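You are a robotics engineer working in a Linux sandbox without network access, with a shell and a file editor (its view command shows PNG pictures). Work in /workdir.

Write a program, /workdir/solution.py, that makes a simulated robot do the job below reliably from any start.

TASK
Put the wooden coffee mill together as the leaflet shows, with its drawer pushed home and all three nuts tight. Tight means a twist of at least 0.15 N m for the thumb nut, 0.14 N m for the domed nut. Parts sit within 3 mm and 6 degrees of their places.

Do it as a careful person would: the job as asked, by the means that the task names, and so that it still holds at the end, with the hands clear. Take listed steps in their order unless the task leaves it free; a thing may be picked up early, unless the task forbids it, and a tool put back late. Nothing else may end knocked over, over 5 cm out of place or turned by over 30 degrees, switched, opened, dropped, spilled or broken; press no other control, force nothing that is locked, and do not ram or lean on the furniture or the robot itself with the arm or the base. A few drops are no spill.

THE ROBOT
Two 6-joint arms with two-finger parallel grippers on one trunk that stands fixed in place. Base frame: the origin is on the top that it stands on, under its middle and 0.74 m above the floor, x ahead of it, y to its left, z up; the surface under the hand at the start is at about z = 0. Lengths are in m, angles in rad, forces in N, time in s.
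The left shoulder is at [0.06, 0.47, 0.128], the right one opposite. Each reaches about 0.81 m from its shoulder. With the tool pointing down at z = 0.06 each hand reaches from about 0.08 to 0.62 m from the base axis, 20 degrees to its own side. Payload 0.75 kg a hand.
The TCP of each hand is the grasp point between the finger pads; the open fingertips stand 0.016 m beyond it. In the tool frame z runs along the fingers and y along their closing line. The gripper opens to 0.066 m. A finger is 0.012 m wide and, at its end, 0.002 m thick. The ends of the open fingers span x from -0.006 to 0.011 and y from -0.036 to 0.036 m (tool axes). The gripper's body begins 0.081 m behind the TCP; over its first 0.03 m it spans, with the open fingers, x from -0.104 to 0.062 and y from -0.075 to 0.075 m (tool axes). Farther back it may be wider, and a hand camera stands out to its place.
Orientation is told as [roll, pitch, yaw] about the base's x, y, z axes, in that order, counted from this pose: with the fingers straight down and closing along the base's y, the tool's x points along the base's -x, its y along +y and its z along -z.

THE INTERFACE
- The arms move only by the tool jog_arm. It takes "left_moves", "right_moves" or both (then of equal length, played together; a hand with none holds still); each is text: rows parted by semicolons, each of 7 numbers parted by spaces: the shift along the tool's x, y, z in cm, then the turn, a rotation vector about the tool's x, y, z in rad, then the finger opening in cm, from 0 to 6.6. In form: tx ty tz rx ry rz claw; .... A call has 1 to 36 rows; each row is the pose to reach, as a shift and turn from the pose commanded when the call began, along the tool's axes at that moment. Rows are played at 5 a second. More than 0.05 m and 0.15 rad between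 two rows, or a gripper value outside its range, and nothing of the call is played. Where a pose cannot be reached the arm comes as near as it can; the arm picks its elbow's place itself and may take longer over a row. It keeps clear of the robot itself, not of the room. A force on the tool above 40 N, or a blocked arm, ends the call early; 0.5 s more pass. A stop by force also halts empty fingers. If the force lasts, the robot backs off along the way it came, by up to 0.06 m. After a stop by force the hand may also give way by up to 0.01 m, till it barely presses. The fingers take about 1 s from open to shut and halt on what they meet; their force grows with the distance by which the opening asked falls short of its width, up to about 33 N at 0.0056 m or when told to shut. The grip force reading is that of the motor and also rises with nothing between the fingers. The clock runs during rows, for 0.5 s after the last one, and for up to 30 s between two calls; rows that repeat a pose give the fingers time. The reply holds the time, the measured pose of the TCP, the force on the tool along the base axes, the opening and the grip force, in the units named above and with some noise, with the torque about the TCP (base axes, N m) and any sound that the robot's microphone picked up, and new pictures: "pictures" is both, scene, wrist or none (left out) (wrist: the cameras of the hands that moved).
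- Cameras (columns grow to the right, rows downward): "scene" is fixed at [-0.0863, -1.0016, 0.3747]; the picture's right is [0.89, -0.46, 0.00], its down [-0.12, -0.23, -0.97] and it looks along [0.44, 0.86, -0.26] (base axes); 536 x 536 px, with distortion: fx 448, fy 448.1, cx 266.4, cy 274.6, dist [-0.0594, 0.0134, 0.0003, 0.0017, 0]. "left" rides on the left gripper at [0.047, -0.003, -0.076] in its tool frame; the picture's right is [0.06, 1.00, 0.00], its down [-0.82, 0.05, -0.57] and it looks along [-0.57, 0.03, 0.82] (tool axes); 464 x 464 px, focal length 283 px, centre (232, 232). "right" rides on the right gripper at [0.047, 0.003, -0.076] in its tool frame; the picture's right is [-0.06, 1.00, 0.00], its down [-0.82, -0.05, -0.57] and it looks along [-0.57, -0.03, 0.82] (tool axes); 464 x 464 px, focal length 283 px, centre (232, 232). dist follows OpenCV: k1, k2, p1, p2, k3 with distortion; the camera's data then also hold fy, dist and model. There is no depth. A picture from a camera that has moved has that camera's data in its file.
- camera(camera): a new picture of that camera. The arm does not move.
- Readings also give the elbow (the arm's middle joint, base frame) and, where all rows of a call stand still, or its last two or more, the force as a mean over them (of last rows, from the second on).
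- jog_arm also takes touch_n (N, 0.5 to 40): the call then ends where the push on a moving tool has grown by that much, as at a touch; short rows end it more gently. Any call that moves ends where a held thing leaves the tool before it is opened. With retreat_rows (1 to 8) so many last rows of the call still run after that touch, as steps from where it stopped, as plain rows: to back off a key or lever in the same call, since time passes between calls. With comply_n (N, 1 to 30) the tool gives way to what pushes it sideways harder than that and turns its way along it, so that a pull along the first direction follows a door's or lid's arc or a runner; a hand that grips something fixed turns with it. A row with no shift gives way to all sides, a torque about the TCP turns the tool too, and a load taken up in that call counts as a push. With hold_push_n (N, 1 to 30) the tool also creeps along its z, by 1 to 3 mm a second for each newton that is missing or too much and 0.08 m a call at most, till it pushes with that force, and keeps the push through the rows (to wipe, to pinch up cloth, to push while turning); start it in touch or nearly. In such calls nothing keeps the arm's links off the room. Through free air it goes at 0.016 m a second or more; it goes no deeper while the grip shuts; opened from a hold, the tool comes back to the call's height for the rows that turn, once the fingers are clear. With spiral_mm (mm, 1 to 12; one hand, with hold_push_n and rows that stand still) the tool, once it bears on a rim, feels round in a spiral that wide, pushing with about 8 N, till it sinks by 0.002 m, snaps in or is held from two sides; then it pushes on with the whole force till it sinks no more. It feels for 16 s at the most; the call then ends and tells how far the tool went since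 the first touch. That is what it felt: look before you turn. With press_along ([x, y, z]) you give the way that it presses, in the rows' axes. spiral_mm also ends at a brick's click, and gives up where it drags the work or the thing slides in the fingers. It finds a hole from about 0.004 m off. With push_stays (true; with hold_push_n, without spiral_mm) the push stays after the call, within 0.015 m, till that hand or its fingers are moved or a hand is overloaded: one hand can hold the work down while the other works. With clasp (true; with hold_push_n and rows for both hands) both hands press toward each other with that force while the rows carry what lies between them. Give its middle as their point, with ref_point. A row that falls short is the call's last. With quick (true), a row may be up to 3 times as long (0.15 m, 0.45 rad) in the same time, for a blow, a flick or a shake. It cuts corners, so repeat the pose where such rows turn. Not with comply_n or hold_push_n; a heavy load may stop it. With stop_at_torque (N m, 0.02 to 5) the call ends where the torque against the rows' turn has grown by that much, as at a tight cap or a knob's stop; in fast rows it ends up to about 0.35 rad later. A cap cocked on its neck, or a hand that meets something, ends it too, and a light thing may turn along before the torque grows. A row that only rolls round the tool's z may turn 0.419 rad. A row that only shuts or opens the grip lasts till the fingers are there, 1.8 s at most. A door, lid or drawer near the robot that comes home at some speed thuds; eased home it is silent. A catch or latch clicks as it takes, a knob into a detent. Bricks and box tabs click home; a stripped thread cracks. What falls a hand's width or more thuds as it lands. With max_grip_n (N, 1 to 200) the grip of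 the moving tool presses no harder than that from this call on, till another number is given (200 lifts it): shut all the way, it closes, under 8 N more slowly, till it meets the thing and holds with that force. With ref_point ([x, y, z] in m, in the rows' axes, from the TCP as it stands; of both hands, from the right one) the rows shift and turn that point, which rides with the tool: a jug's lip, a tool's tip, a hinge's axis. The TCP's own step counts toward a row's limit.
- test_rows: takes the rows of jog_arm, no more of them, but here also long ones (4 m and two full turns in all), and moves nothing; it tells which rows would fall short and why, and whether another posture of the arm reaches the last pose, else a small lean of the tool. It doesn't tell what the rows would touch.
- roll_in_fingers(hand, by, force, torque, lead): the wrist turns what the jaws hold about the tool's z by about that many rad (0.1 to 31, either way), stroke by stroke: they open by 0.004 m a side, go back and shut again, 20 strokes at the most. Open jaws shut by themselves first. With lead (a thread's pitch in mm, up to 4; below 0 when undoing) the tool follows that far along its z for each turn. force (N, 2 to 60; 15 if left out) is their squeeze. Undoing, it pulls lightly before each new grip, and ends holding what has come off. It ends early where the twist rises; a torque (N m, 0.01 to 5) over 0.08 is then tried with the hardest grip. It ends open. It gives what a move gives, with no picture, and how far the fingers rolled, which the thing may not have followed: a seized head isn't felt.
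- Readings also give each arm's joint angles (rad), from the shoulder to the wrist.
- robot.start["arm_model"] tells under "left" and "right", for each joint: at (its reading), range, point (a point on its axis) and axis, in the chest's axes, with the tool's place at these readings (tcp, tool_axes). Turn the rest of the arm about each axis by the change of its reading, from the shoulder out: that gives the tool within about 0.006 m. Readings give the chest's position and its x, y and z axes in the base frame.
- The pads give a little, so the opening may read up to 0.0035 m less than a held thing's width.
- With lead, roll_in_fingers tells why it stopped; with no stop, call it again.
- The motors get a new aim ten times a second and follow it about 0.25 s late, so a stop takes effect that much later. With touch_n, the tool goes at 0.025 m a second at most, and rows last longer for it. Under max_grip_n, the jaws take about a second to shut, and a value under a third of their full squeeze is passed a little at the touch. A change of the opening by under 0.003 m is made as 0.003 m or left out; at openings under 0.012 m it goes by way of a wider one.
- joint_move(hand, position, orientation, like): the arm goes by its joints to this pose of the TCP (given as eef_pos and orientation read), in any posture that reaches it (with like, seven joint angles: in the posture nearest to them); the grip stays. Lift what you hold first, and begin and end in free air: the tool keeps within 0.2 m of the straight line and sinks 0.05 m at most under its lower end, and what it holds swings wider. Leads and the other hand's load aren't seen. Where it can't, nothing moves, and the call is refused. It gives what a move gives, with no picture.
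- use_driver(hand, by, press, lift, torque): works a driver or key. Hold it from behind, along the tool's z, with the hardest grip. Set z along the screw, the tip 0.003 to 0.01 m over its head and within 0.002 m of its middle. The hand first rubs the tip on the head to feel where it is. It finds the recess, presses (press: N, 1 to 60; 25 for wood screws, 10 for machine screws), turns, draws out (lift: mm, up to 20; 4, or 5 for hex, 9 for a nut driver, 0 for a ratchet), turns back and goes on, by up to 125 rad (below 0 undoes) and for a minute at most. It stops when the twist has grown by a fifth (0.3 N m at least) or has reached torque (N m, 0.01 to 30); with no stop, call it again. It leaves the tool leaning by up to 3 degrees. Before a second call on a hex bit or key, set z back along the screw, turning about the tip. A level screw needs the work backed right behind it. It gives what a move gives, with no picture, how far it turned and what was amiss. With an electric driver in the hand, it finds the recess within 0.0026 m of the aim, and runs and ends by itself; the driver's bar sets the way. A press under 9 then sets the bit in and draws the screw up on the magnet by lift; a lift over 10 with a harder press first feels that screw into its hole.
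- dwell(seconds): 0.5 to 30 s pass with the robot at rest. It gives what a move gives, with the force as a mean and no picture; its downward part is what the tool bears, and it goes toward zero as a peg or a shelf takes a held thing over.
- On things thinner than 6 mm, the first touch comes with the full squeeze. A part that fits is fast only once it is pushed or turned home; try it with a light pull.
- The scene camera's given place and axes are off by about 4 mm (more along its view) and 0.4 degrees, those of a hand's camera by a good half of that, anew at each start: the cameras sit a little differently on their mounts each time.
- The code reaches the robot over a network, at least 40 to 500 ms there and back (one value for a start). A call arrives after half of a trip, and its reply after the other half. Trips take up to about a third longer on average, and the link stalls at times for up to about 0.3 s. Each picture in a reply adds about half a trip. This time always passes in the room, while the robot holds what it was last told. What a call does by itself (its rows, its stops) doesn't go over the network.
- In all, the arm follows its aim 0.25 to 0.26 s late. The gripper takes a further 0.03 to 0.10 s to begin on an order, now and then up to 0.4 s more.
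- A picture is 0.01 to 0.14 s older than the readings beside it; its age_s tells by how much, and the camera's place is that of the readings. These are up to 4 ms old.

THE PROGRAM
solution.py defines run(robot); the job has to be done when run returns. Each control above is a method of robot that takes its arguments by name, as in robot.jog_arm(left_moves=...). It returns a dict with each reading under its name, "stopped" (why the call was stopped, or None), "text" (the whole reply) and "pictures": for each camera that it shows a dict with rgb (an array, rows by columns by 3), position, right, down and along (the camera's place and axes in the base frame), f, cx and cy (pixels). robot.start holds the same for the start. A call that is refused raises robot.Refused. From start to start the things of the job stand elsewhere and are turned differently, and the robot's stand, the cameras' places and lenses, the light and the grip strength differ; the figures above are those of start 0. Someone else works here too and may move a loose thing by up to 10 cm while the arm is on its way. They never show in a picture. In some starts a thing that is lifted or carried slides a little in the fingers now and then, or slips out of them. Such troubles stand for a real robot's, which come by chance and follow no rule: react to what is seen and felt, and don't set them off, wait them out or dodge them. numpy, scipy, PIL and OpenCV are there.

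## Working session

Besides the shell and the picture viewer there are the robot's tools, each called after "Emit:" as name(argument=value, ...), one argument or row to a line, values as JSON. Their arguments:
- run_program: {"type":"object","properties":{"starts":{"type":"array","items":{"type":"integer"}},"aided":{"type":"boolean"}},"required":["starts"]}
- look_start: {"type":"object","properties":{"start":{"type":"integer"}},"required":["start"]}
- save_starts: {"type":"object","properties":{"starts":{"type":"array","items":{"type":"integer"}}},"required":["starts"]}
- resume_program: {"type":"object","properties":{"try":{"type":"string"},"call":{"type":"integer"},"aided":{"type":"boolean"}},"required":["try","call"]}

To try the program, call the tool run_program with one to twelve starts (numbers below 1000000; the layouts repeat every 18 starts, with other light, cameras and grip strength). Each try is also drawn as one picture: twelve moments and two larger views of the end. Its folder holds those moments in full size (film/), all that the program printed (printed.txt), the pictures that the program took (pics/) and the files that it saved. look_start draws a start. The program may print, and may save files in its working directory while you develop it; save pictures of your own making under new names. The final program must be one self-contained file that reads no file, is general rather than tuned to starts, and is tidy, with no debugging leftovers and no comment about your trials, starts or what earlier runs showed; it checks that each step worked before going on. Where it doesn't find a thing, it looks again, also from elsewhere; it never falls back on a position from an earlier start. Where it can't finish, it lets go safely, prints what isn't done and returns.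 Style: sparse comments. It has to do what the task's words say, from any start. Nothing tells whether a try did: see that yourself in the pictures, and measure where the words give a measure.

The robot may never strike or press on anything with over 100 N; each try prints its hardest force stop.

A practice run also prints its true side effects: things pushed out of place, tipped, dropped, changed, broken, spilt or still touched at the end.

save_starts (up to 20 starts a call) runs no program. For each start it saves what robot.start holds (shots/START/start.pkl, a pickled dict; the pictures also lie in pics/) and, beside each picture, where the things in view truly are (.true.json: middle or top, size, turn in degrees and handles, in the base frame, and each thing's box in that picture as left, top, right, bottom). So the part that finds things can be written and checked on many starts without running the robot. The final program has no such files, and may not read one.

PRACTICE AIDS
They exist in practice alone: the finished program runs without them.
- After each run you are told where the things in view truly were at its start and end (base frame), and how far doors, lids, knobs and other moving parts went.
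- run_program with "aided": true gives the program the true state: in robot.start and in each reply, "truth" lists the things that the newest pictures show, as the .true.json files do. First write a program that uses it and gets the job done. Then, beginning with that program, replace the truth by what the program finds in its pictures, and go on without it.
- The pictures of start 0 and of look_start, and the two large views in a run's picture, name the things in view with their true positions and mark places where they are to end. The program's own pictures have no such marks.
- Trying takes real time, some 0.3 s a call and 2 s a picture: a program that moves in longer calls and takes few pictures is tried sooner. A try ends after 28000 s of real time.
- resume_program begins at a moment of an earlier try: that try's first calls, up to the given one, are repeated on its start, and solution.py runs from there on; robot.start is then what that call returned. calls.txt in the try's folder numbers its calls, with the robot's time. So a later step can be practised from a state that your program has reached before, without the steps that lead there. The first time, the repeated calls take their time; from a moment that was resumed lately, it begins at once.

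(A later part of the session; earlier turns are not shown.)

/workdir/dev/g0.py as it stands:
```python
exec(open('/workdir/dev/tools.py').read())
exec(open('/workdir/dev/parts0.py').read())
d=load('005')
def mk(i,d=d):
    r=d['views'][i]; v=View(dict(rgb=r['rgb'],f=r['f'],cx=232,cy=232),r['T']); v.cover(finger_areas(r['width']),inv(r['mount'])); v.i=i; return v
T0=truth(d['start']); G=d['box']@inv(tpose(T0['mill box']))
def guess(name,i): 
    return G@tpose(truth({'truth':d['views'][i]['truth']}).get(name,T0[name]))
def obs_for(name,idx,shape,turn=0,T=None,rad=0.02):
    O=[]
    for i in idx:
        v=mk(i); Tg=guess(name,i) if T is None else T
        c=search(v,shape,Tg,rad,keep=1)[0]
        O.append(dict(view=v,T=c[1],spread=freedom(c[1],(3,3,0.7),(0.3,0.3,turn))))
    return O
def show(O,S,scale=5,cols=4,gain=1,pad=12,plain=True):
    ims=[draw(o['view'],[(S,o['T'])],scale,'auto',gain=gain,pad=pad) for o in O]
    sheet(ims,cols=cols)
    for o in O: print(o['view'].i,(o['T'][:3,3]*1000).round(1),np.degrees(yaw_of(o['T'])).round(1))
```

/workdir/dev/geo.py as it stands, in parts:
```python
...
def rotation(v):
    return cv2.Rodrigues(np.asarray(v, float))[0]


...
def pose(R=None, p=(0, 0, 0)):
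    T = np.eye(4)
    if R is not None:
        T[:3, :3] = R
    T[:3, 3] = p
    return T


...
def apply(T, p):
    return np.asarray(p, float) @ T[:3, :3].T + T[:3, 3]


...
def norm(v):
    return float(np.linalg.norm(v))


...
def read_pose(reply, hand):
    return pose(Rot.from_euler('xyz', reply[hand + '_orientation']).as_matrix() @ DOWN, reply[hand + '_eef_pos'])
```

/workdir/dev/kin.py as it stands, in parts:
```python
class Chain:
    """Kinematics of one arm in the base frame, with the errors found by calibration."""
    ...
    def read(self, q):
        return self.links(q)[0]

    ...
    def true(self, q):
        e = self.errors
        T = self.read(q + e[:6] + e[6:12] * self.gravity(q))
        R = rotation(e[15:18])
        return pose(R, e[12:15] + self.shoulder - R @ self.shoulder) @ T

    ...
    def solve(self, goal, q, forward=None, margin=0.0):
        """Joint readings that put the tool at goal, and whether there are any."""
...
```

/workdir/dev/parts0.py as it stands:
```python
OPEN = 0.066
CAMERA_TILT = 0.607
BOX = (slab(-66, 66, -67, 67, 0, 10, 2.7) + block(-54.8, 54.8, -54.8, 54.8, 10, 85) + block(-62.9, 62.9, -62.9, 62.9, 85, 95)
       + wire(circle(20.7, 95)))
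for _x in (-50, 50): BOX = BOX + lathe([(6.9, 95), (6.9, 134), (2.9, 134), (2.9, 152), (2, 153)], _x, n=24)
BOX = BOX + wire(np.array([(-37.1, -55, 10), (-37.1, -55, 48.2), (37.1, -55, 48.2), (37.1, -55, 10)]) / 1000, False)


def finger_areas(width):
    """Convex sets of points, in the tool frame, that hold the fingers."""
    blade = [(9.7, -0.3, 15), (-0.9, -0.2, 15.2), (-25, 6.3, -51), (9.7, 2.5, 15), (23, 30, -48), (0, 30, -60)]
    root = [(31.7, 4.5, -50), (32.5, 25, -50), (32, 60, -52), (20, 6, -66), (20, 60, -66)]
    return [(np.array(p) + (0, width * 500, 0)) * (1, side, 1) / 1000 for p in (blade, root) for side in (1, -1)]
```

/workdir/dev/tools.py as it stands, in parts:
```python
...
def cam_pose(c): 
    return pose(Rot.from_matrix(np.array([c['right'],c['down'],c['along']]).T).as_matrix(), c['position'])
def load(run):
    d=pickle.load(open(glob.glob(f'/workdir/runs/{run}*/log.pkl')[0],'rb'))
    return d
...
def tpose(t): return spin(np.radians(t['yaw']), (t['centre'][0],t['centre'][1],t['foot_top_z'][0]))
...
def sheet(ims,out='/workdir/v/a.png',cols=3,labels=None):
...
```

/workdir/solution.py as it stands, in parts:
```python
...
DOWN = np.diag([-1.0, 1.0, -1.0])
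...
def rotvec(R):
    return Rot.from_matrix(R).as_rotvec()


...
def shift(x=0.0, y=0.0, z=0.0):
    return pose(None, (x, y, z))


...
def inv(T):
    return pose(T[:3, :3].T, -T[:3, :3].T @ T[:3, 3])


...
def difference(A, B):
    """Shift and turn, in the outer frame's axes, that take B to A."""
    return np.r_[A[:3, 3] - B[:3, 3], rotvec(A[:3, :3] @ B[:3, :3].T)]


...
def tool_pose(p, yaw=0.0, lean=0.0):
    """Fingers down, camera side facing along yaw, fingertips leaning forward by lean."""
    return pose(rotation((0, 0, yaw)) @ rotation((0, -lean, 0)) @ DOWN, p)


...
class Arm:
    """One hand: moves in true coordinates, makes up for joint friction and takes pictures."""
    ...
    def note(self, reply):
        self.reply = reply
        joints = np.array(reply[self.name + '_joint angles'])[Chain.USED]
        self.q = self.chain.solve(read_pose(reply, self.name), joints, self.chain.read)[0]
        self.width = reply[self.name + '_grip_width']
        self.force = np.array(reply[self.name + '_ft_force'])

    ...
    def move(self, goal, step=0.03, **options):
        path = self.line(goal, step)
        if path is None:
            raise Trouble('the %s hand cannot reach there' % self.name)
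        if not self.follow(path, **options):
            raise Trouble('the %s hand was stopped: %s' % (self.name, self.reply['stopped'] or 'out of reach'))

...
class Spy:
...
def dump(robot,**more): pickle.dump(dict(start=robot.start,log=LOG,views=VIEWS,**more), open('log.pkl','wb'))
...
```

View /workdir/v/a.png

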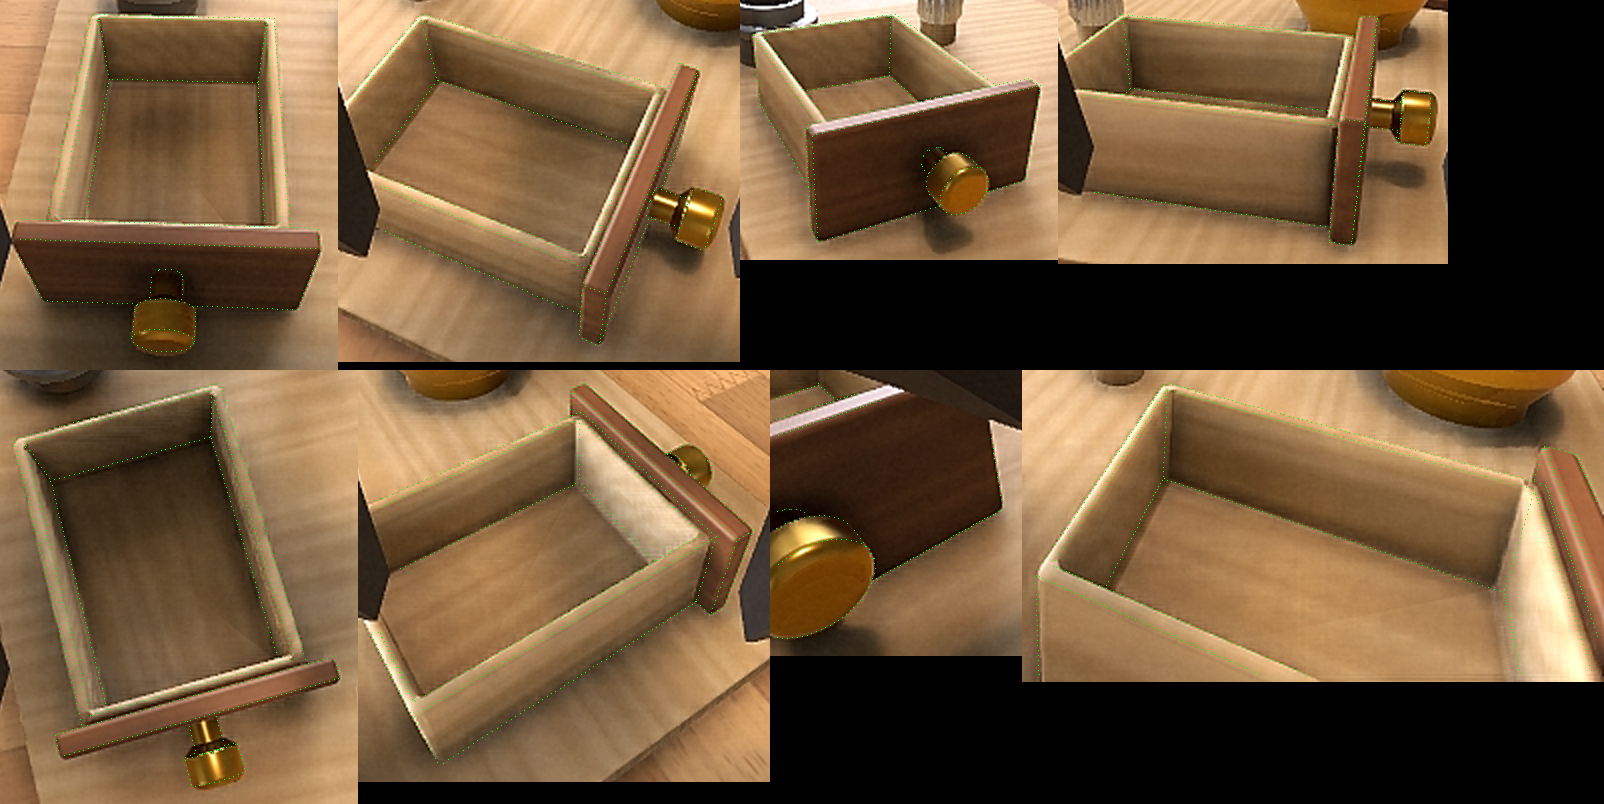

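```bash
cd /workdir; export OMP_NUM_THREADS=1; cat > dev/f1.py <<'E'
exec(open('/workdir/dev/tools.py').read())
d=load(sys.argv[1]); hand=sys.argv[2]; a,b=int(sys.argv[3]),int(sys.argv[4])
ch=Chain(d['start']['arm_model'][hand],np.array(d['start']['chest position']))
def qof(r): return ch.solve(read_pose(r,hand),np.array(r[hand+'_joint angles'])[Chain.USED],ch.read)[0]
C=read_pose(d['start'],hand); q=qof(d['start']); qc=q.copy()
np.set_printoptions(precision=1,suppress=True,linewidth=220,formatter={'float':lambda v:'%6.1f'%v})
for i,(k,kw,r) in enumerate(d['log']):
    if k=='jog_arm' and hand+'_moves' in kw:
        rows=[np.array(x.split(),float) for x in kw[hand+'_moves'].split(';')]
        C=C@pose(rotation(rows[-1][3:6]),rows[-1][:3]/100)
        q2=qof(r); qc2=ch.solve(C,q2,ch.read)[0]
        if a<=i<b: print(i,len(rows),'t%.1f'%r['time_s'],'dc',(qc2-qc)*1000,'dq',(q2-q)*1000,'lag',(qc2-q2)*1000)
        q,qc=q2,qc2
E
python3 dev/f1.py 005 right 18 53
```

```text
19 9 t38.9 dc [ 490.1  247.8 -395.3 -502.3  250.7 1282.7] dq [ 488.1  244.8 -383.0 -499.6  239.8 1278.3] lag [   3.0   10.8  -14.4    3.4    7.8    1.5]
21 3 t41.1 dc [ -66.4  142.2 -230.1    2.9  184.6  -66.1] dq [ -60.6  145.8 -234.6   -0.3  188.1  -63.0] lag [  -2.7    7.1   -9.8    6.5    4.4   -1.6]
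22 2 t42.2 dc [  -2.1  -32.2   15.7    3.1  -10.4    2.7] dq [   0.2    1.3    1.5    0.3   -1.5    6.2] lag [  -5.0  -26.4    4.3    9.3   -4.5   -5.1]
23 2 t43.4 dc [  -2.2   -5.5    3.9    2.4   -2.6   -6.0] dq [  -1.1   -2.1    2.9    2.0   -1.9   -0.1] lag [  -6.1  -29.7    5.3    9.7   -5.3  -11.1]
24 2 t44.5 dc [  -1.1   -3.4    1.1   -0.7   -0.9   -6.0] dq [  -3.7   -4.8    1.3    2.4   -1.1  -11.7] lag [  -3.6  -28.3    5.1    6.6   -5.1   -5.4]
25 1 t45.4 dc [  -0.5   13.9   -4.8    1.1    2.7    2.0] dq [  -0.3   -0.2   -0.1   -0.0    0.2   -0.3] lag [  -3.8  -14.2    0.4    7.8   -2.6   -3.1]
26 2 t46.5 dc [  15.4  -18.8   12.4   -4.0   -4.1   18.5] dq [   9.8   -2.5    3.2    0.3   -2.2    9.9] lag [   1.9  -30.5    9.6    3.4   -4.5    5.6]
27 2 t47.6 dc [   4.1   -2.1    4.2   -2.3    6.0    7.1] dq [   8.9   -4.7    8.7   -8.2    1.1   16.0] lag [  -2.9  -27.9    5.1    9.3    0.4   -3.3]
28 2 t48.8 dc [  -8.5   30.2  -14.5    9.8   -4.0  -12.9] dq [  -6.2    0.3   -6.6   10.2   -0.8  -13.4] lag [  -5.2    2.0   -2.8    8.9   -2.8   -2.8]
29 2 t49.9 dc [   5.5    2.2   12.0   -8.4    3.0    8.4] dq [   1.9    3.7   -1.4   -6.3    8.2    6.6] lag [  -1.6    0.6   10.6    6.8   -8.1   -1.0]
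30 1 t50.8 dc [  -1.7  -12.5   -4.8    2.1    2.9   -2.1] dq [  -0.1   -0.4    0.9    0.0    0.5   -0.1] lag [  -3.3  -11.5    4.8    8.9   -5.7   -2.9]
31 2 t51.9 dc [  -8.5  -15.1    9.2    4.0  -11.5  -10.1] dq [  -5.4   -0.8    8.0    1.6  -12.4   -2.8] lag [  -6.3  -25.8    6.0   11.2   -4.8  -10.2]
32 2 t53.1 dc [  -0.8   12.1  -14.8   -1.1    9.4   -5.0] dq [  -2.1   -0.3    0.4    0.5   -0.6  -11.1] lag [  -5.1  -13.5   -9.1    9.6    5.2   -4.1]
33 2 t54.2 dc [   4.0    4.8   -5.2   -1.3    4.0    9.9] dq [  -0.6    0.5   -3.4    0.2    1.2    6.3] lag [  -0.4   -9.1  -10.8    8.1    8.0   -0.6]
34 2 t55.3 dc [   1.7   -8.5   -1.8   -0.5    2.8   -3.4] dq [   0.7   -0.6   -9.1    0.0    8.8    0.3] lag [   0.5  -16.9   -3.5    7.6    2.0   -4.3]
35 1 t56.2 dc [  -1.9    5.0    5.0    1.6   -3.0    1.8] dq [   0.3   -0.5   -0.0   -0.1   -1.5    0.4] lag [  -1.8  -11.5    1.6    9.2    0.4   -2.9]
36 2 t57.3 dc [  -8.0  -15.3   13.3   -1.6   -8.0   -9.7] dq [  -4.0    1.0    2.8   -0.0    1.1   -4.1] lag [  -5.7  -27.7   12.1    7.7   -8.6   -8.6]
37 2 t58.5 dc [  -2.2   -1.9    5.5    0.0   -4.6   -4.1] dq [  -2.4   -1.1    1.2   -0.1   -0.2   -2.4] lag [  -5.6  -28.5   16.3    7.8  -12.9  -10.3]
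38 2 t59.6 dc [   2.4   -0.8    4.2    0.3   -4.3   -1.7] dq [  -0.4    0.4    8.2   -0.2   -8.8   -5.0] lag [  -2.7  -29.7   12.4    8.4   -8.4   -7.0]
39 2 t60.7 dc [   1.0   -1.3  -13.8    0.6   10.4    7.4] dq [   0.3   -2.0    2.4    2.0   -0.5    0.2] lag [  -2.1  -29.0   -3.8    7.0    2.4    0.2]
40 1 t61.6 dc [  -1.6   13.1    5.0    2.0   -3.0   -2.0] dq [   0.0   -1.5    1.0   -0.0   -1.5    0.1] lag [  -3.7  -14.5    0.2    9.0    1.0   -1.9]
41 2 t62.7 dc [   8.4  -18.5   16.6   -4.1  -10.6   11.1] dq [   3.1   -4.3   10.5    0.2   -2.1    3.2] lag [   1.6  -28.7    6.3    4.7   -7.5    6.1]
42 2 t63.9 dc [   3.4   28.7   -3.9   -2.2   -3.8    5.9] dq [   3.8   -0.5    1.9   -2.8   -9.7   12.4] lag [   1.2    0.5    0.5    5.3   -1.6   -0.4]
43 2 t65.1 dc [  -3.2    1.5   -6.3    3.4   11.7  -10.5] dq [   0.1    0.7   -1.1   -1.0    7.1   -6.3] lag [  -2.1    1.3   -4.6    9.7    2.9   -4.6]
44 2 t66.2 dc [  -0.1    0.8    0.7    1.5   -7.5    1.4] dq [   0.8   -0.6   -4.0   -0.1    0.6    0.8] lag [  -3.0    2.7    0.1   11.3   -5.2   -4.0]
45 1 t67.3 dc [   1.8  -13.8    0.4   -1.9    2.9    1.4] dq [  -0.8   -0.1   -0.4    3.9    0.2   -1.9] lag [  -0.4  -11.0    0.8    5.5   -2.5   -0.7]
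46 2 t68.5 dc [ -11.3   22.7  -14.1   -2.3    5.9  -11.0] dq [ -10.1    4.1   -7.6   -4.4    3.1  -10.2] lag [  -1.6    7.6   -5.6    7.6    0.3   -1.5]
47 2 t69.6 dc [   5.5    4.9   -1.2    6.1   -4.6    7.1] dq [   1.5    7.1   -3.9    0.1    0.8    0.4] lag [   2.5    5.4   -2.9   13.6   -5.1    5.1]
48 2 t70.7 dc [  -2.2  -30.0   10.2    2.0   -1.5    2.7] dq [   0.6   -1.3    1.8    9.2   -2.5    5.5] lag [  -0.3  -23.3    5.6    6.3   -4.2    2.3]
49 2 t71.8 dc [  -1.6   -0.9    1.0  -11.2    6.0   -6.9] dq [  -0.4   -0.8    1.4   -8.0   -0.4   -0.2] lag [  -1.5  -23.4    5.2    3.2    2.3   -4.4]
50 1 t72.7 dc [   1.9   13.8   -4.6    2.0   -3.0    2.0] dq [   1.1   -0.2   -0.2   -4.0    0.5   -0.8] lag [  -0.7   -9.3    0.7    9.2   -1.2   -1.6]
51 9 t75.3 dc [-532.3 -433.2  322.0    0.8  121.4  167.6] dq [-528.7 -429.5  320.6    9.6  115.8  166.0] lag [  -4.3  -13.1    2.2    0.4    4.3    0.0]
52 3 t76.7 dc [ -14.7  145.5  -37.3   18.0   94.1  -13.1] dq [ -19.3  128.0  -33.7   17.8   96.0  -14.2] lag [   0.4    4.4   -1.3    0.6    2.4    1.1]
```

```bash
cd /workdir; export OMP_NUM_THREADS=1; cat > dev/e2.py <<'E'
def run(robot):
    robot=Spy(robot)
    np.set_printoptions(precision=1,suppress=True,linewidth=220,formatter={'float':lambda v:'%6.1f'%v})
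    l,r=Arm(robot,'left'),Arm(robot,'right')
    l.move(tool_pose((0.3,0.35,0.25),-0.5))
    a=r; ch=a.chain
    G=tool_pose((0.25,-0.06,0.2),1.1)
    a.move(G)
    rep=robot.joint_move(hand='right',position=list(G[:3,3]),orientation=list(Rot.from_matrix(G[:3,:3]@DOWN).as_euler('xyz')))
    a.note(rep); q0=ch.solve(G,a.q,ch.read)[0]; S={'qc':q0.copy()}
    print('after joint_move lag',(q0-a.q)*1000)
    def send(qs,**kw):
        o=inv(ch.read(S['qc'])); rows=[]
        for q in qs:
            D=o@ch.read(q); rows.append(' '.join('%.5f'%v for v in np.r_[D[:3,3]*100,rotvec(D[:3,:3]),6.6]))
        a.note(robot.jog_arm(right_moves='; '.join(rows),**kw)); S['qc']=qs[-1].copy()
        return (S['qc']-a.q)*1000
    def cart(qref): return difference(ch.read(a.q),ch.read(qref))[:3]*1000
    rng=np.random.default_rng(0)
    up=lambda q,h: ch.solve(shift(0,0,h)@ch.read(q),q,ch.read)[0]
    print('up 10mm',(up(q0,0.01)-q0)*1000)
    def trials(name,fn,n=8):
        L=[];C=[];Dr=[]
        for k in range(n):
            qt=ch.solve(shift(*rng.normal(size=3)*0.002)@G,q0,ch.read)[0]
            L.append(send(fn(qt))); C.append(cart(qt))
            a.note(robot.dwell(seconds=2)); Dr.append(cart(qt)-C[-1])
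        print('%-14s'%name,'lag',np.mean(L,0),'sd',np.std(L,0),'cart',np.mean(C,0),'sd',np.std(C,0),'drift',np.mean(Dr,0),np.std(Dr,0))
    B=np.array([4,18,12,6,10,8])/1000
    sg=np.sign(up(q0,0.01)-q0); sg[[0,3,5]]=1
    for m in (2,4):
        for n in (1,2,4,8):
            trials('back%d n%d'%(m,n),lambda q:[q+sg*B*m]*3+[q+sg*B*m*(1-k/n) for k in range(1,n+1)]+[q])
    for per in (1,2):
      for a0,a1,N in ((1.6,0.2,16),(1.2,0.3,16),(1.5,0,8),(2.5,0,16)):
        trials('dith%d %.1f %d'%(per,a0,N),lambda q:[q+sg*B*A*(-1)**k for k,A in enumerate(np.linspace(a0,a1,N)) for _ in range(per)]+[q,q])
    send([q0+sg*B*3]*3+[q0]*2)
    for k in range(1,26): print(k,send([q0-sg*0.002*k]))
    for k in range(24,0,-1): print(k,send([q0-sg*0.002*k]))
    dump(robot)
E
cat dev/{geo,vis,parts0,kin,arm,dbg,e2}.py > solution.py
```

```text
(no output)
```

Emit:
run_program(
  starts=[1],
  aided=true,
)

```text
start 1: the program ran to its end; ended at 885 s after 309 calls; force stops 0; side effects: none; picture: runs/006_start1/film.png
truly, at the start (base frame, m): mill box middle [0.231, -0.03, 0.077], turned -102.0 degrees; grounds drawer middle [0.279, 0.267, 0.031], turned -89.0 degrees; burr ring middle [0.395, 0.285, 0.027], turned -89.0 degrees; burr shaft middle [0.382, 0.184, 0.075], turned -89.0 degrees; brass hopper middle [0.253, 0.132, 0.027], turned -89.0 degrees; shaft bridge middle [0.417, -0.333, 0.026], turned -89.0 degrees; notched collar middle [0.298, -0.424, 0.015], turned -89.0 degrees; mill crank middle [0.339, -0.327, 0.04], turned -89.0 degrees; domed nut middle [0.237, -0.375, 0.02], turned -89.0 degrees; thumb nut middle [0.246, -0.255, 0.016], turned -89.0 degrees; thumb nut middle [0.246, -0.315, 0.016], turned -89.0 degrees; mill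 fittings board middle [0.327, -0.334, 0.011], turned -89.0 degrees; box mill leaflet middle [0.578, -0.438, 0.133], turned -92.0 degrees; mill parts board middle [0.321, 0.203, 0.012], turned -89.0 degrees
truly, at the end (base frame, m): mill box middle [0.231, -0.03, 0.077], turned -102.0 degrees; grounds drawer middle [0.279, 0.267, 0.031], turned -89.0 degrees; burr ring middle [0.395, 0.285, 0.027], turned -89.0 degrees; burr shaft middle [0.382, 0.184, 0.075], turned -89.0 degrees; brass hopper middle [0.253, 0.132, 0.027], turned -89.0 degrees; shaft bridge middle [0.417, -0.333, 0.026], turned -89.0 degrees; notched collar middle [0.298, -0.424, 0.015], turned -89.0 degrees; mill crank middle [0.339, -0.327, 0.04], turned -89.0 degrees; domed nut middle [0.237, -0.375, 0.02], turned -89.0 degrees; thumb nut middle [0.246, -0.255, 0.016], turned -89.0 degrees; thumb nut middle [0.246, -0.315, 0.016], turned -89.0 degrees; mill parts board middle [0.321, 0.203, 0.012], turned -89.0 degrees; mill fittings board middle [0.327, -0.334, 0.011], turned -89.0 degrees
ith2 2.5 16   lag [  -0.5  -21.6   -3.3    0.5   -1.8    0.2] sd [   1.2    2.7    1.0    1.3    1.0    2.0] cart [   0.0    0.4  -10.7] sd [   0.4    0.2    1.3] drift [   0.0   -0.0    0.1] [   0.1    0.1    0.2]
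1 [  -1.5  -43.9    4.8   -1.6   -8.0   -1.5]
2 [  -1.9  -43.0    3.7   -0.6   -8.9   -2.7]
3 [  -1.6  -44.3    6.7   -2.5  -12.5   -2.4]
4 [  -0.1  -44.3    6.0   -4.2  -11.8   -1.0]
5 [  -2.1  -46.2    8.1   -2.3  -14.2   -3.9]
6 [  -1.9  -36.1   -5.4   -3.8    1.3   -3.9]
7 [  -1.8  -37.7   -3.1   -4.7   -1.5   -3.7]
8 [   0.4  -39.4   -1.2   -6.6   -3.6   -1.6]
9 [  -0.3  -39.2   -0.2   -4.6   -4.9   -4.1]
10 [   0.2  -40.3    0.7   -6.5   -6.7   -3.7]
11 [  -0.7  -39.8    1.0   -3.3   -7.4    2.4]
12 [  -1.9  -41.9    3.7   -3.3  -11.1   -0.7]
13 [  -1.4  -43.1    4.8   -2.3  -11.0   -2.3]
14 [  -0.6  -43.7    6.7   -4.2  -14.2   -1.4]
15 [  -2.0  -45.7    8.0   -4.2  -15.5   -1.8]
16 [  -4.4  -41.6    2.7    0.9   -7.4   -4.5]
17 [  -4.1  -42.8    5.8   -1.1   -9.3   -5.2]
18 [  -3.4  -42.5    2.6   -3.0   -8.3   -4.7]
19 [  -2.9  -44.1    5.4   -5.0  -11.4   -4.1]
20 [  -3.3  -46.2    6.3   -5.0  -11.0   -3.6]
21 [  -4.5  -39.5   -1.4    0.0   -1.1   -5.4]
22 [  -3.1  -40.8   -0.1   -2.0   -3.0   -5.9]
23 [  -2.3  -42.7    2.4   -4.0   -5.5   -5.1]
24 [  -1.2  -43.2    4.8   -5.0   -7.3   -4.1]
25 [  -0.3  -40.8    1.2   -7.0   -5.9   -3.3]
24 [   1.8  -38.5   -1.0   -5.0   -4.1   -1.2]
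23 [   3.6  -35.5   -4.5   -3.0   -1.6    0.6]
22 [   2.2  -33.4   -6.7    0.0    0.4    0.1]
21 [   3.9  -31.5   -7.5    2.0    1.3    1.9]
20 [   1.4  -27.9  -10.6    4.0    4.6   -0.6]
19 [   2.5  -26.1   -8.5    6.0    0.7    0.7]
18 [   0.9  -25.2   -6.9    8.0    1.1    1.2]
17 [  -1.4  -23.3   -6.7   10.0    0.9   -1.0]
16 [   1.1  -20.8   -6.9    6.0   -2.3    1.8]
15 [   0.1  -18.8   -6.6    8.0   -1.7    2.8]
14 [   1.4  -16.1   -8.6    5.0    0.6    4.1]
13 [   0.2  -13.9   -9.9    7.1    1.6    4.9]
12 [   2.2  -10.9  -13.2    4.1    5.0    7.0]
11 [   1.9  -10.0  -12.7    6.1    5.4    6.7]
10 [   3.3   -8.7   -8.5    1.1    0.9    1.3]
9 [   3.2   -6.3  -10.7    3.1    3.6   -0.8]
8 [   1.9   -4.5  -12.4    5.1    5.5   -2.1]
7 [   2.7   -2.7  -13.8    5.1    5.1    0.8]
6 [   1.2   -1.1  -15.9    7.1    7.5   -0.8]
5 [   1.0   -7.1   -7.1    5.9   -1.2    1.2]
4 [   1.0   -5.2   -9.0    7.9    0.8    1.2]
3 [  -1.5   -3.8  -11.3    5.8    3.8   -1.4]
2 [  -0.4   -2.9  -11.1    2.8    2.7   -0.3]
1 [  -0.4   -1.3  -14.1    4.8    6.2    0.7]
```

```bash
cd /workdir; head -19 runs/006_start1/printed.txt
```

```text
after joint_move lag [  -2.2   -2.4   -1.7    1.8   -2.9    2.8]
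up 10mm [   0.0    1.5  -35.6    0.0   34.1    0.0]
back2 n1       lag [  -3.1  -38.6   -2.2   -1.4   -3.1   -4.2] sd [   0.8    2.6    3.8    1.5    3.5    2.6] cart [  -1.0    1.9  -18.1] sd [   0.4    0.3    1.4] drift [   0.2   -0.3    0.0] [   0.2    0.1    0.5]
back2 n2       lag [  -2.1  -39.5   -0.8   -2.2   -3.9   -1.4] sd [   0.9    2.4    1.6    0.9    2.3    2.2] cart [  -0.6    2.0  -18.1] sd [   0.4    0.2    0.9] drift [   0.1   -0.3    0.3] [   0.1    0.1    0.2]
back2 n4       lag [  -1.7  -41.6    0.6   -2.8   -4.7   -2.0] sd [   1.3    2.3    2.9    1.3    3.4    2.3] cart [  -0.5    2.2  -18.6] sd [   0.5    0.3    0.7] drift [   0.1   -0.3    0.3] [   0.0    0.1    0.1]
back2 n8       lag [  -2.5  -39.8    2.3   -2.6   -5.8   -3.8] sd [   1.0    4.0    3.9    1.3    3.5    3.1] cart [  -0.7    2.4  -17.3] sd [   0.4    0.3    1.7] drift [   0.1   -0.3    0.2] [   0.1    0.1    0.2]
back4 n1       lag [  -1.8  -41.3   -0.3   -0.9   -5.1   -3.3] sd [   2.1    3.6    5.2    2.0    3.9    3.2] cart [  -0.2    1.8  -18.7] sd [   0.8    0.6    0.6] drift [   0.1   -0.3    0.2] [   0.0    0.0    0.1]
back4 n2       lag [  -2.6  -41.6    0.1   -2.6   -5.5   -3.1] sd [   0.9    2.3    4.0    1.3    2.9    1.1] cart [  -0.9    2.1  -18.8] sd [   0.4    0.5    0.7] drift [   0.1   -0.3    0.3] [   0.1    0.1    0.1]
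back4 n4       lag [  -2.9  -43.3    2.3   -1.3   -4.8   -1.6] sd [   1.0    1.9    3.2    1.2    2.6    1.4] cart [  -0.5    2.6  -18.9] sd [   0.4    0.4    0.3] drift [   0.1   -0.3    0.3] [   0.1    0.0    0.1]
back4 n8       lag [  -2.6  -41.6   -0.1   -1.6   -4.8   -4.7] sd [   1.0    2.9    3.1    1.7    2.0    3.2] cart [  -0.7    2.1  -18.8] sd [   0.3    0.6    0.6] drift [   0.1   -0.2    0.3] [   0.1    0.1    0.1]
dith1 1.6 16   lag [  -0.6  -24.2   -4.5    1.5   -1.4   -0.6] sd [   1.0    5.0    1.5    1.3    1.3    1.1] cart [   0.2    0.4  -12.3] sd [   0.5    0.4    2.2] drift [  -0.1    0.0    0.2] [   0.1    0.1    0.1]
dith1 1.2 16   lag [  -1.2  -24.6   -5.6    1.5   -0.7   -1.0] sd [   1.1    6.8    3.0    1.1    2.3    1.1] cart [  -0.1    0.4  -12.8] sd [   0.3    0.6    2.8] drift [  -0.0    0.0    0.2] [   0.1    0.1    0.1]
dith1 1.5 8    lag [  -0.3  -23.3   -3.6    1.1   -3.4   -0.0] sd [   1.3    6.2    2.8    1.1    3.1    1.8] cart [   0.1    0.1  -11.6] sd [   0.5    0.3    2.9] drift [   0.0    0.1    0.4] [   0.1    0.1    0.2]
dith1 2.5 16   lag [  -0.1  -23.4   -6.2    0.3    0.0   -0.5] sd [   1.3    2.6    2.4    1.3    2.7    1.4] cart [   0.1    0.2  -12.4] sd [   0.4    0.4    1.6] drift [   0.0   -0.0    0.3] [   0.1    0.2    0.3]
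dith2 1.6 16   lag [   0.0  -22.6   -5.7    0.5   -0.5    0.7] sd [   0.9    2.9    2.5    1.7    1.9    1.2] cart [   0.2    0.2  -11.9] sd [   0.1    0.4    0.9] drift [   0.0   -0.0    0.2] [   0.1    0.1    0.2]
dith2 1.2 16   lag [  -0.2  -22.0   -5.0    0.8   -0.8    0.5] sd [   1.3    1.8    3.6    1.5    2.8    2.3] cart [   0.2    0.2  -11.4] sd [   0.6    0.3    1.5] drift [  -0.0    0.1    0.1] [   0.1    0.1    0.2]
dith2 1.5 8    lag [   0.9  -21.6   -5.4    0.3   -0.7    0.7] sd [   1.1    2.7    3.0    1.0    2.3    2.4] cart [   0.5    0.0  -11.4] sd [   0.5    0.4    1.4] drift [   0.0    0.0    0.2] [   0.1    0.1    0.2]
dith2 2.5 16   lag [  -0.5  -21.6   -3.3    0.5   -1.8    0.2] sd [   1.2    2.7    1.0    1.3    1.0    2.0] cart [   0.0    0.4  -10.7] sd [   0.4    0.2    1.3] drift [   0.0   -0.0    0.1] [   0.1    0.1    0.2]
1 [  -1.5  -43.9    4.8   -1.6   -8.0   -1.5]
```

```bash
cd /workdir; export OMP_NUM_THREADS=1; cat > dev/u3.py <<'E'
exec(open('/workdir/dev/tools.py').read())
ims=[]
for s in range(18):
    st=pickle.load(open(f'shots/{s}/start.pkl','rb'))
    if s==0:
        ch=Chain(st['arm_model']['right'],np.array(st['chest position'])); print(ch.lo,ch.hi,ch.q0); print(ch.points,ch.axes)
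    tr={}
    for f in glob.glob(f'shots/{s}/**/*.true.json',recursive=True):
        j=json.load(open(f)); j=j if isinstance(j,list) else j.get('things',j)
        for t in j: tr[t['name']]=t
    b=tr['mill box']; B=tpose(b); k=apply(B,(0,-0.181,0))
    print(s,b['centre'][:2],b['yaw'],'knob',k[:2].round(3),'r %.3f'%norm(k[:2]),'dL %.3f dR %.3f'%(norm(B[:2,3]-(0.06,0.47)),norm(B[:2,3]-(0.06,-0.47))),'L',tr['mill parts board']['centre'][:2],tr['mill parts board']['yaw'],'R',tr['mill fittings board']['centre'][:2],tr['mill fittings board']['yaw'],'chest',st['chest position'])
    c=st['pictures']['scene']; C=cam_pose(c)
    for h in ('left','right'):
        T=read_pose(st,h); P=apply(inv(C),apply(T,(0,0,-0.1)))
        if P[2]>0:
            uv=c['f']*P[:2]/P[2]+(c['cx'],c['cy']); r=int(c['f']*0.16/P[2])
            if r<uv.min() and uv.max()<c['rgb'].shape[0]-r and r>62:
                u,v=uv.astype(int); ims.append(cv2.resize(c['rgb'][v-r:v+r,u-r:u+r],(400,400),interpolation=cv2.INTER_CUBIC))
sheet(ims[:8],cols=4)
E
python3 dev/u3.py
```

```text
[-3.0543 -1.8151  0.0349 -3.0543 -1.8326 -3.0543] [3.0543 1.2217 3.1067 3.0543 2.1991 3.0543] [ 0.6313 -0.1897  1.4457 -0.0005  1.8939  0.6304]
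[[ 0.06   -0.4699  0.08  ]
 [ 0.06   -0.4699  0.128 ]
 [ 0.0615 -0.4688  0.4339]
 [ 0.2151 -0.3565  0.4958]
 [ 0.2918 -0.3004  0.5268]
 [ 0.2911 -0.301   0.4221]] [[ 0.      0.      1.    ]
 [-0.5902  0.8072  0.    ]
 [-0.5902  0.8072  0.    ]
 [ 0.7675  0.5612  0.3097]
 [-0.5901  0.8073 -0.0005]
 [-0.0063 -0.0052 -1.    ]]
0 [0.219, -0.058] -106.0 knob [ 0.045 -0.008] r 0.046 dL 0.551 dR 0.442 L [0.321, 0.201] -92.0 R [0.325, -0.33] -90.0 chest [0.0, 0.0001, 0.128]
1 [0.231, -0.03] -102.0 knob [0.054 0.008] r 0.054 dL 0.528 dR 0.472 L [0.321, 0.203] -89.0 R [0.327, -0.334] -89.0 chest [0.0, 0.0001, 0.128]
2 [0.267, 0.027] -93.0 knob [0.086 0.036] r 0.094 dL 0.489 dR 0.538 L [0.308, 0.288] -97.0 R [0.327, -0.304] -87.0 chest [0.0, 0.0001, 0.1279]
3 [0.233, -0.046] -118.0 knob [0.073 0.039] r 0.083 dL 0.544 dR 0.458 L [0.317, 0.275] -88.0 R [0.325, -0.28] -90.0 chest [-0.0002, 0.0, 0.128]
4 [0.227, -0.04] -83.0 knob [ 0.047 -0.062] r 0.078 dL 0.537 dR 0.461 L [0.322, 0.209] -85.0 R [0.325, -0.33] -90.0 chest [-0.0, 0.0, 0.1279]
5 [0.259, -0.094] -92.0 knob [ 0.078 -0.088] r 0.117 dL 0.598 dR 0.425 L [0.321, 0.202] -90.0 R [0.324, -0.342] -98.0 chest [-0.0, 0.0, 0.1278]
6 [0.256, -0.089] -55.0 knob [ 0.108 -0.193] r 0.221 dL 0.592 dR 0.428 L [0.315, 0.21] -92.0 R [0.327, -0.325] -86.0 chest [-0.0001, 0.0, 0.1279]
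7 [0.22, -0.016] -119.0 knob [0.062 0.072] r 0.095 dL 0.512 dR 0.481 L [0.32, 0.249] -97.0 R [0.326, -0.285] -93.0 chest [0.0, 0.0, 0.1281]
8 [0.268, -0.11] -74.0 knob [ 0.094 -0.16 ] r 0.185 dL 0.616 dR 0.416 L [0.308, 0.204] -109.0 R [0.325, -0.364] -93.0 chest [0.0002, 0.0001, 0.1278]
9 [0.226, -0.077] -65.0 knob [ 0.062 -0.153] r 0.166 dL 0.572 dR 0.427 L [0.316, 0.232] -94.0 R [0.328, -0.345] -82.0 chest [0.0001, 0.0, 0.1281]
10 [0.265, -0.102] -121.0 knob [ 0.11  -0.009] r 0.110 dL 0.608 dR 0.421 L [0.303, 0.242] -107.0 R [0.328, -0.355] -91.0 chest [0.0, -0.0001, 0.128]
11 [0.271, -0.033] -71.0 knob [ 0.1   -0.092] r 0.136 dL 0.545 dR 0.485 L [0.316, 0.239] -90.0 R [0.328, -0.341] -86.0 chest [-0.0001, 0.0002, 0.1279]
12 [0.227, -0.046] -72.0 knob [ 0.055 -0.102] r 0.116 dL 0.542 dR 0.456 L [0.314, 0.207] -90.0 R [0.325, -0.332] -90.0 chest [0.0, -0.0002, 0.1281]
13 [0.243, -0.061] -63.0 knob [ 0.082 -0.143] r 0.165 dL 0.562 dR 0.448 L [0.32, 0.205] -90.0 R [0.325, -0.33] -90.0 chest [-0.0, 0.0, 0.128]
14 [0.231, -0.081] -92.0 knob [ 0.05  -0.075] r 0.090 dL 0.577 dR 0.425 L [0.307, 0.245] -95.0 R [0.325, -0.33] -90.0 chest [0.0001, -0.0001, 0.1279]
15 [0.242, -0.041] -110.0 knob [0.072 0.021] r 0.075 dL 0.542 dR 0.466 L [0.311, 0.203] -95.0 R [0.328, -0.354] -82.0 chest [0.0001, 0.0, 0.128]
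16 [0.259, -0.036] -116.0 knob [0.096 0.043] r 0.106 dL 0.544 dR 0.477 L [0.319, 0.246] -89.0 R [0.327, -0.296] -97.0 chest [-0.0001, -0.0001, 0.1282]
17 [0.231, -0.08] -91.0 knob [ 0.05  -0.077] r 0.092 dL 0.576 dR 0.426 L [0.295, 0.212] -105.0 R [0.328, -0.344] -80.0 chest [0.0001, 0.0001, 0.128]
```

View /workdir/v/a.png

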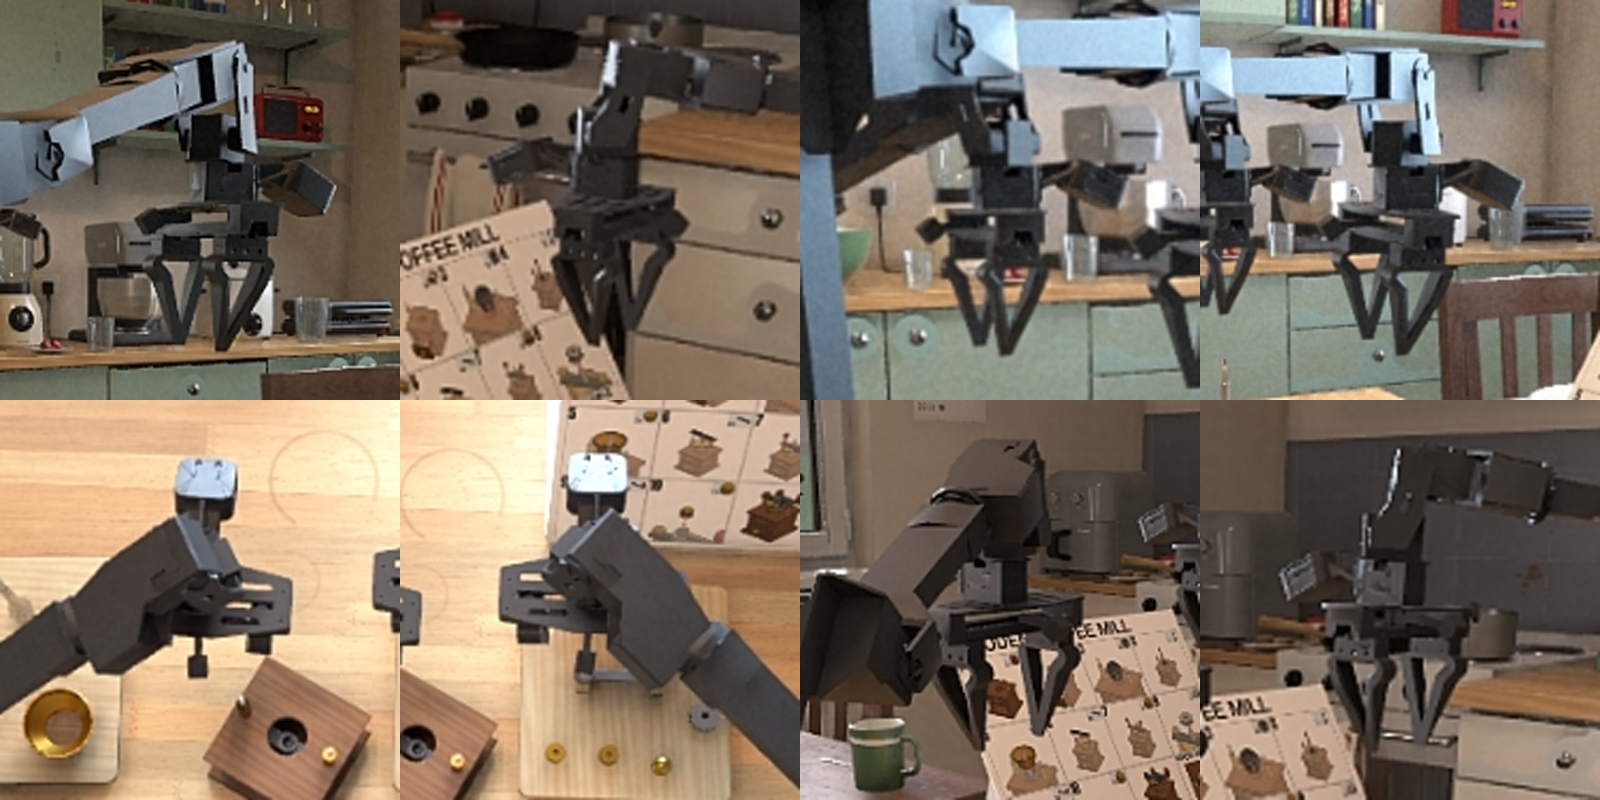

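```bash
cd /workdir; export OMP_NUM_THREADS=1; cat dev/t7.py; cat > dev/h1.py <<'E'
exec(open('/workdir/dev/g0.py').read())
for h in ('left','right'): print(h,d['errors'][h][:6],d['errors'][h][6:12],d['errors'][h][12:18],d['errors'][h][18:])
sheet([cv2.resize(np.clip(d['views'][i]['rgb']*1.5,0,255).astype(np.uint8),None,fx=1,fy=1) for i in (10,11,12,13,24,25,26,27)],cols=4)
E
python3 dev/h1.py
```

```text
exec(open('/workdir/dev/tools.py').read())
def finger_wires(p,w):
    s=None
    for sg in (1,-1):
        def P(*names): return np.array([(p[n+'x'],sg*(w*500+p[n+'y']),p[n+'z']) for n in names])/1000
        t=wire(P('A','B','F'),False)+wire(P('G','H'),False)+wire(P('D','C','E'),False)
        s=t if s is None else s+t
    return s
p=dict(Ax=9.8,Ay=.4,Az=17,Bx=0,By=.4,Bz=17,Fx=-13,Fy=5.5,Fz=-45,Gx=10,Gy=1.5,Gz=17,Hx=20,Hy=17,Hz=-25,Cx=4,Cy=2,Cz=-1.6,Dx=-9.5,Dy=5.3,Dz=-48,Ex=9,Ey=3,Ez=-17)
obs=[]
def add(a,n):
    c=a['pictures'][n]; v=View(c,inv(read_pose(a,n))@cam_pose(c)); w=a[n+'_grip_width']
    S=finger_wires(p,w); T=np.eye(4)
    best=None
    for dx in (-4,-2,0,2,4):
      for dy in (-3,0,3):
        F=fit([v],S,shift(dx/1000,dy/1000,0),freedom(T,(2.5,2.5,2.5),(.25,.25,.25)),prior=T,reaches=(8,5,3))
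        if best is None or F.score>best.score: best=F
    obs.append(dict(view=v,T=best.T,prior=T,x=np.linalg.lstsq(freedom(T,(2.5,2.5,2.5),(.25,.25,.25)),difference(best.T,T),rcond=None)[0],spread=freedom(T,(2.5,2.5,2.5),(.25,.25,.25)),w=w,n=n))
st,L=load('004')
for n,tag,cmd,a in [l for l in L if l[1]=='fingers']:
    if a[n+'_grip_width']>0.01: add(a,n)
for s in range(18):
    a=pickle.load(open(f'shots/{s}/start.pkl','rb'))
    for n in ('left','right'): add(a,n)
# bundle with per-observation width
src=open('dev/tools.py').read()
src=src[src.index('def bundle'):].replace('''        S=build(p); dP=[]
        for k in free:
            q=dict(p); q[k]+=0.05; dP.append((build(q).points-S.points)/0.05)
        rows=[]
        for o in obs:
''','''        rows=[]
        for o in obs:
            S=build(p,o['w']); dP=[]
            for k in free:
                q=dict(p); q[k]+=0.05; dP.append((build(q,o['w']).points-S.points)/0.05)
''')
exec(src)
free=[k for k in p if k not in ('Fz','Hz','Dz','Ez','Gz')]
p=bundle(finger_wires,p,free,obs,reaches=(8,8,6,6,4,4,3,3),psig=3)
for o in obs[:6]: print(o['n'],o['w'],difference(o['T'],np.eye(4))*1000)
X=np.array([difference(o['T'],np.eye(4))*1000 for o in obs[6:]]); print(X.mean(0),X.std(0))
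sheet([draw(o['view'],[(finger_wires(p,o['w']),o['T'])],2,(0,140,464,464),rot=False,gain=2) for o in [obs[i] for i in (1,5,6,9)]],cols=2)
left [ 0.0215  0.002   0.0066 -0.0684 -0.0525  0.0487] [ 0.      0.0003 -0.      0.0037  0.0024  0.    ] [-0.0002 -0.0005  0.0005  0.0024 -0.0103  0.    ] [ 0.0032 -0.0024 -0.0013 -0.0048 -0.0038 -0.0002]
right [-0.0181  0.0015 -0.0043  0.0518 -0.039  -0.0816] [ 0.     -0.0002  0.0004 -0.0001  0.0009  0.    ] [ 0.0002  0.0005  0.0005 -0.0007 -0.0038  0.    ] [-0.001  -0.0002 -0.0006 -0.0013 -0.0007 -0.    ]
```

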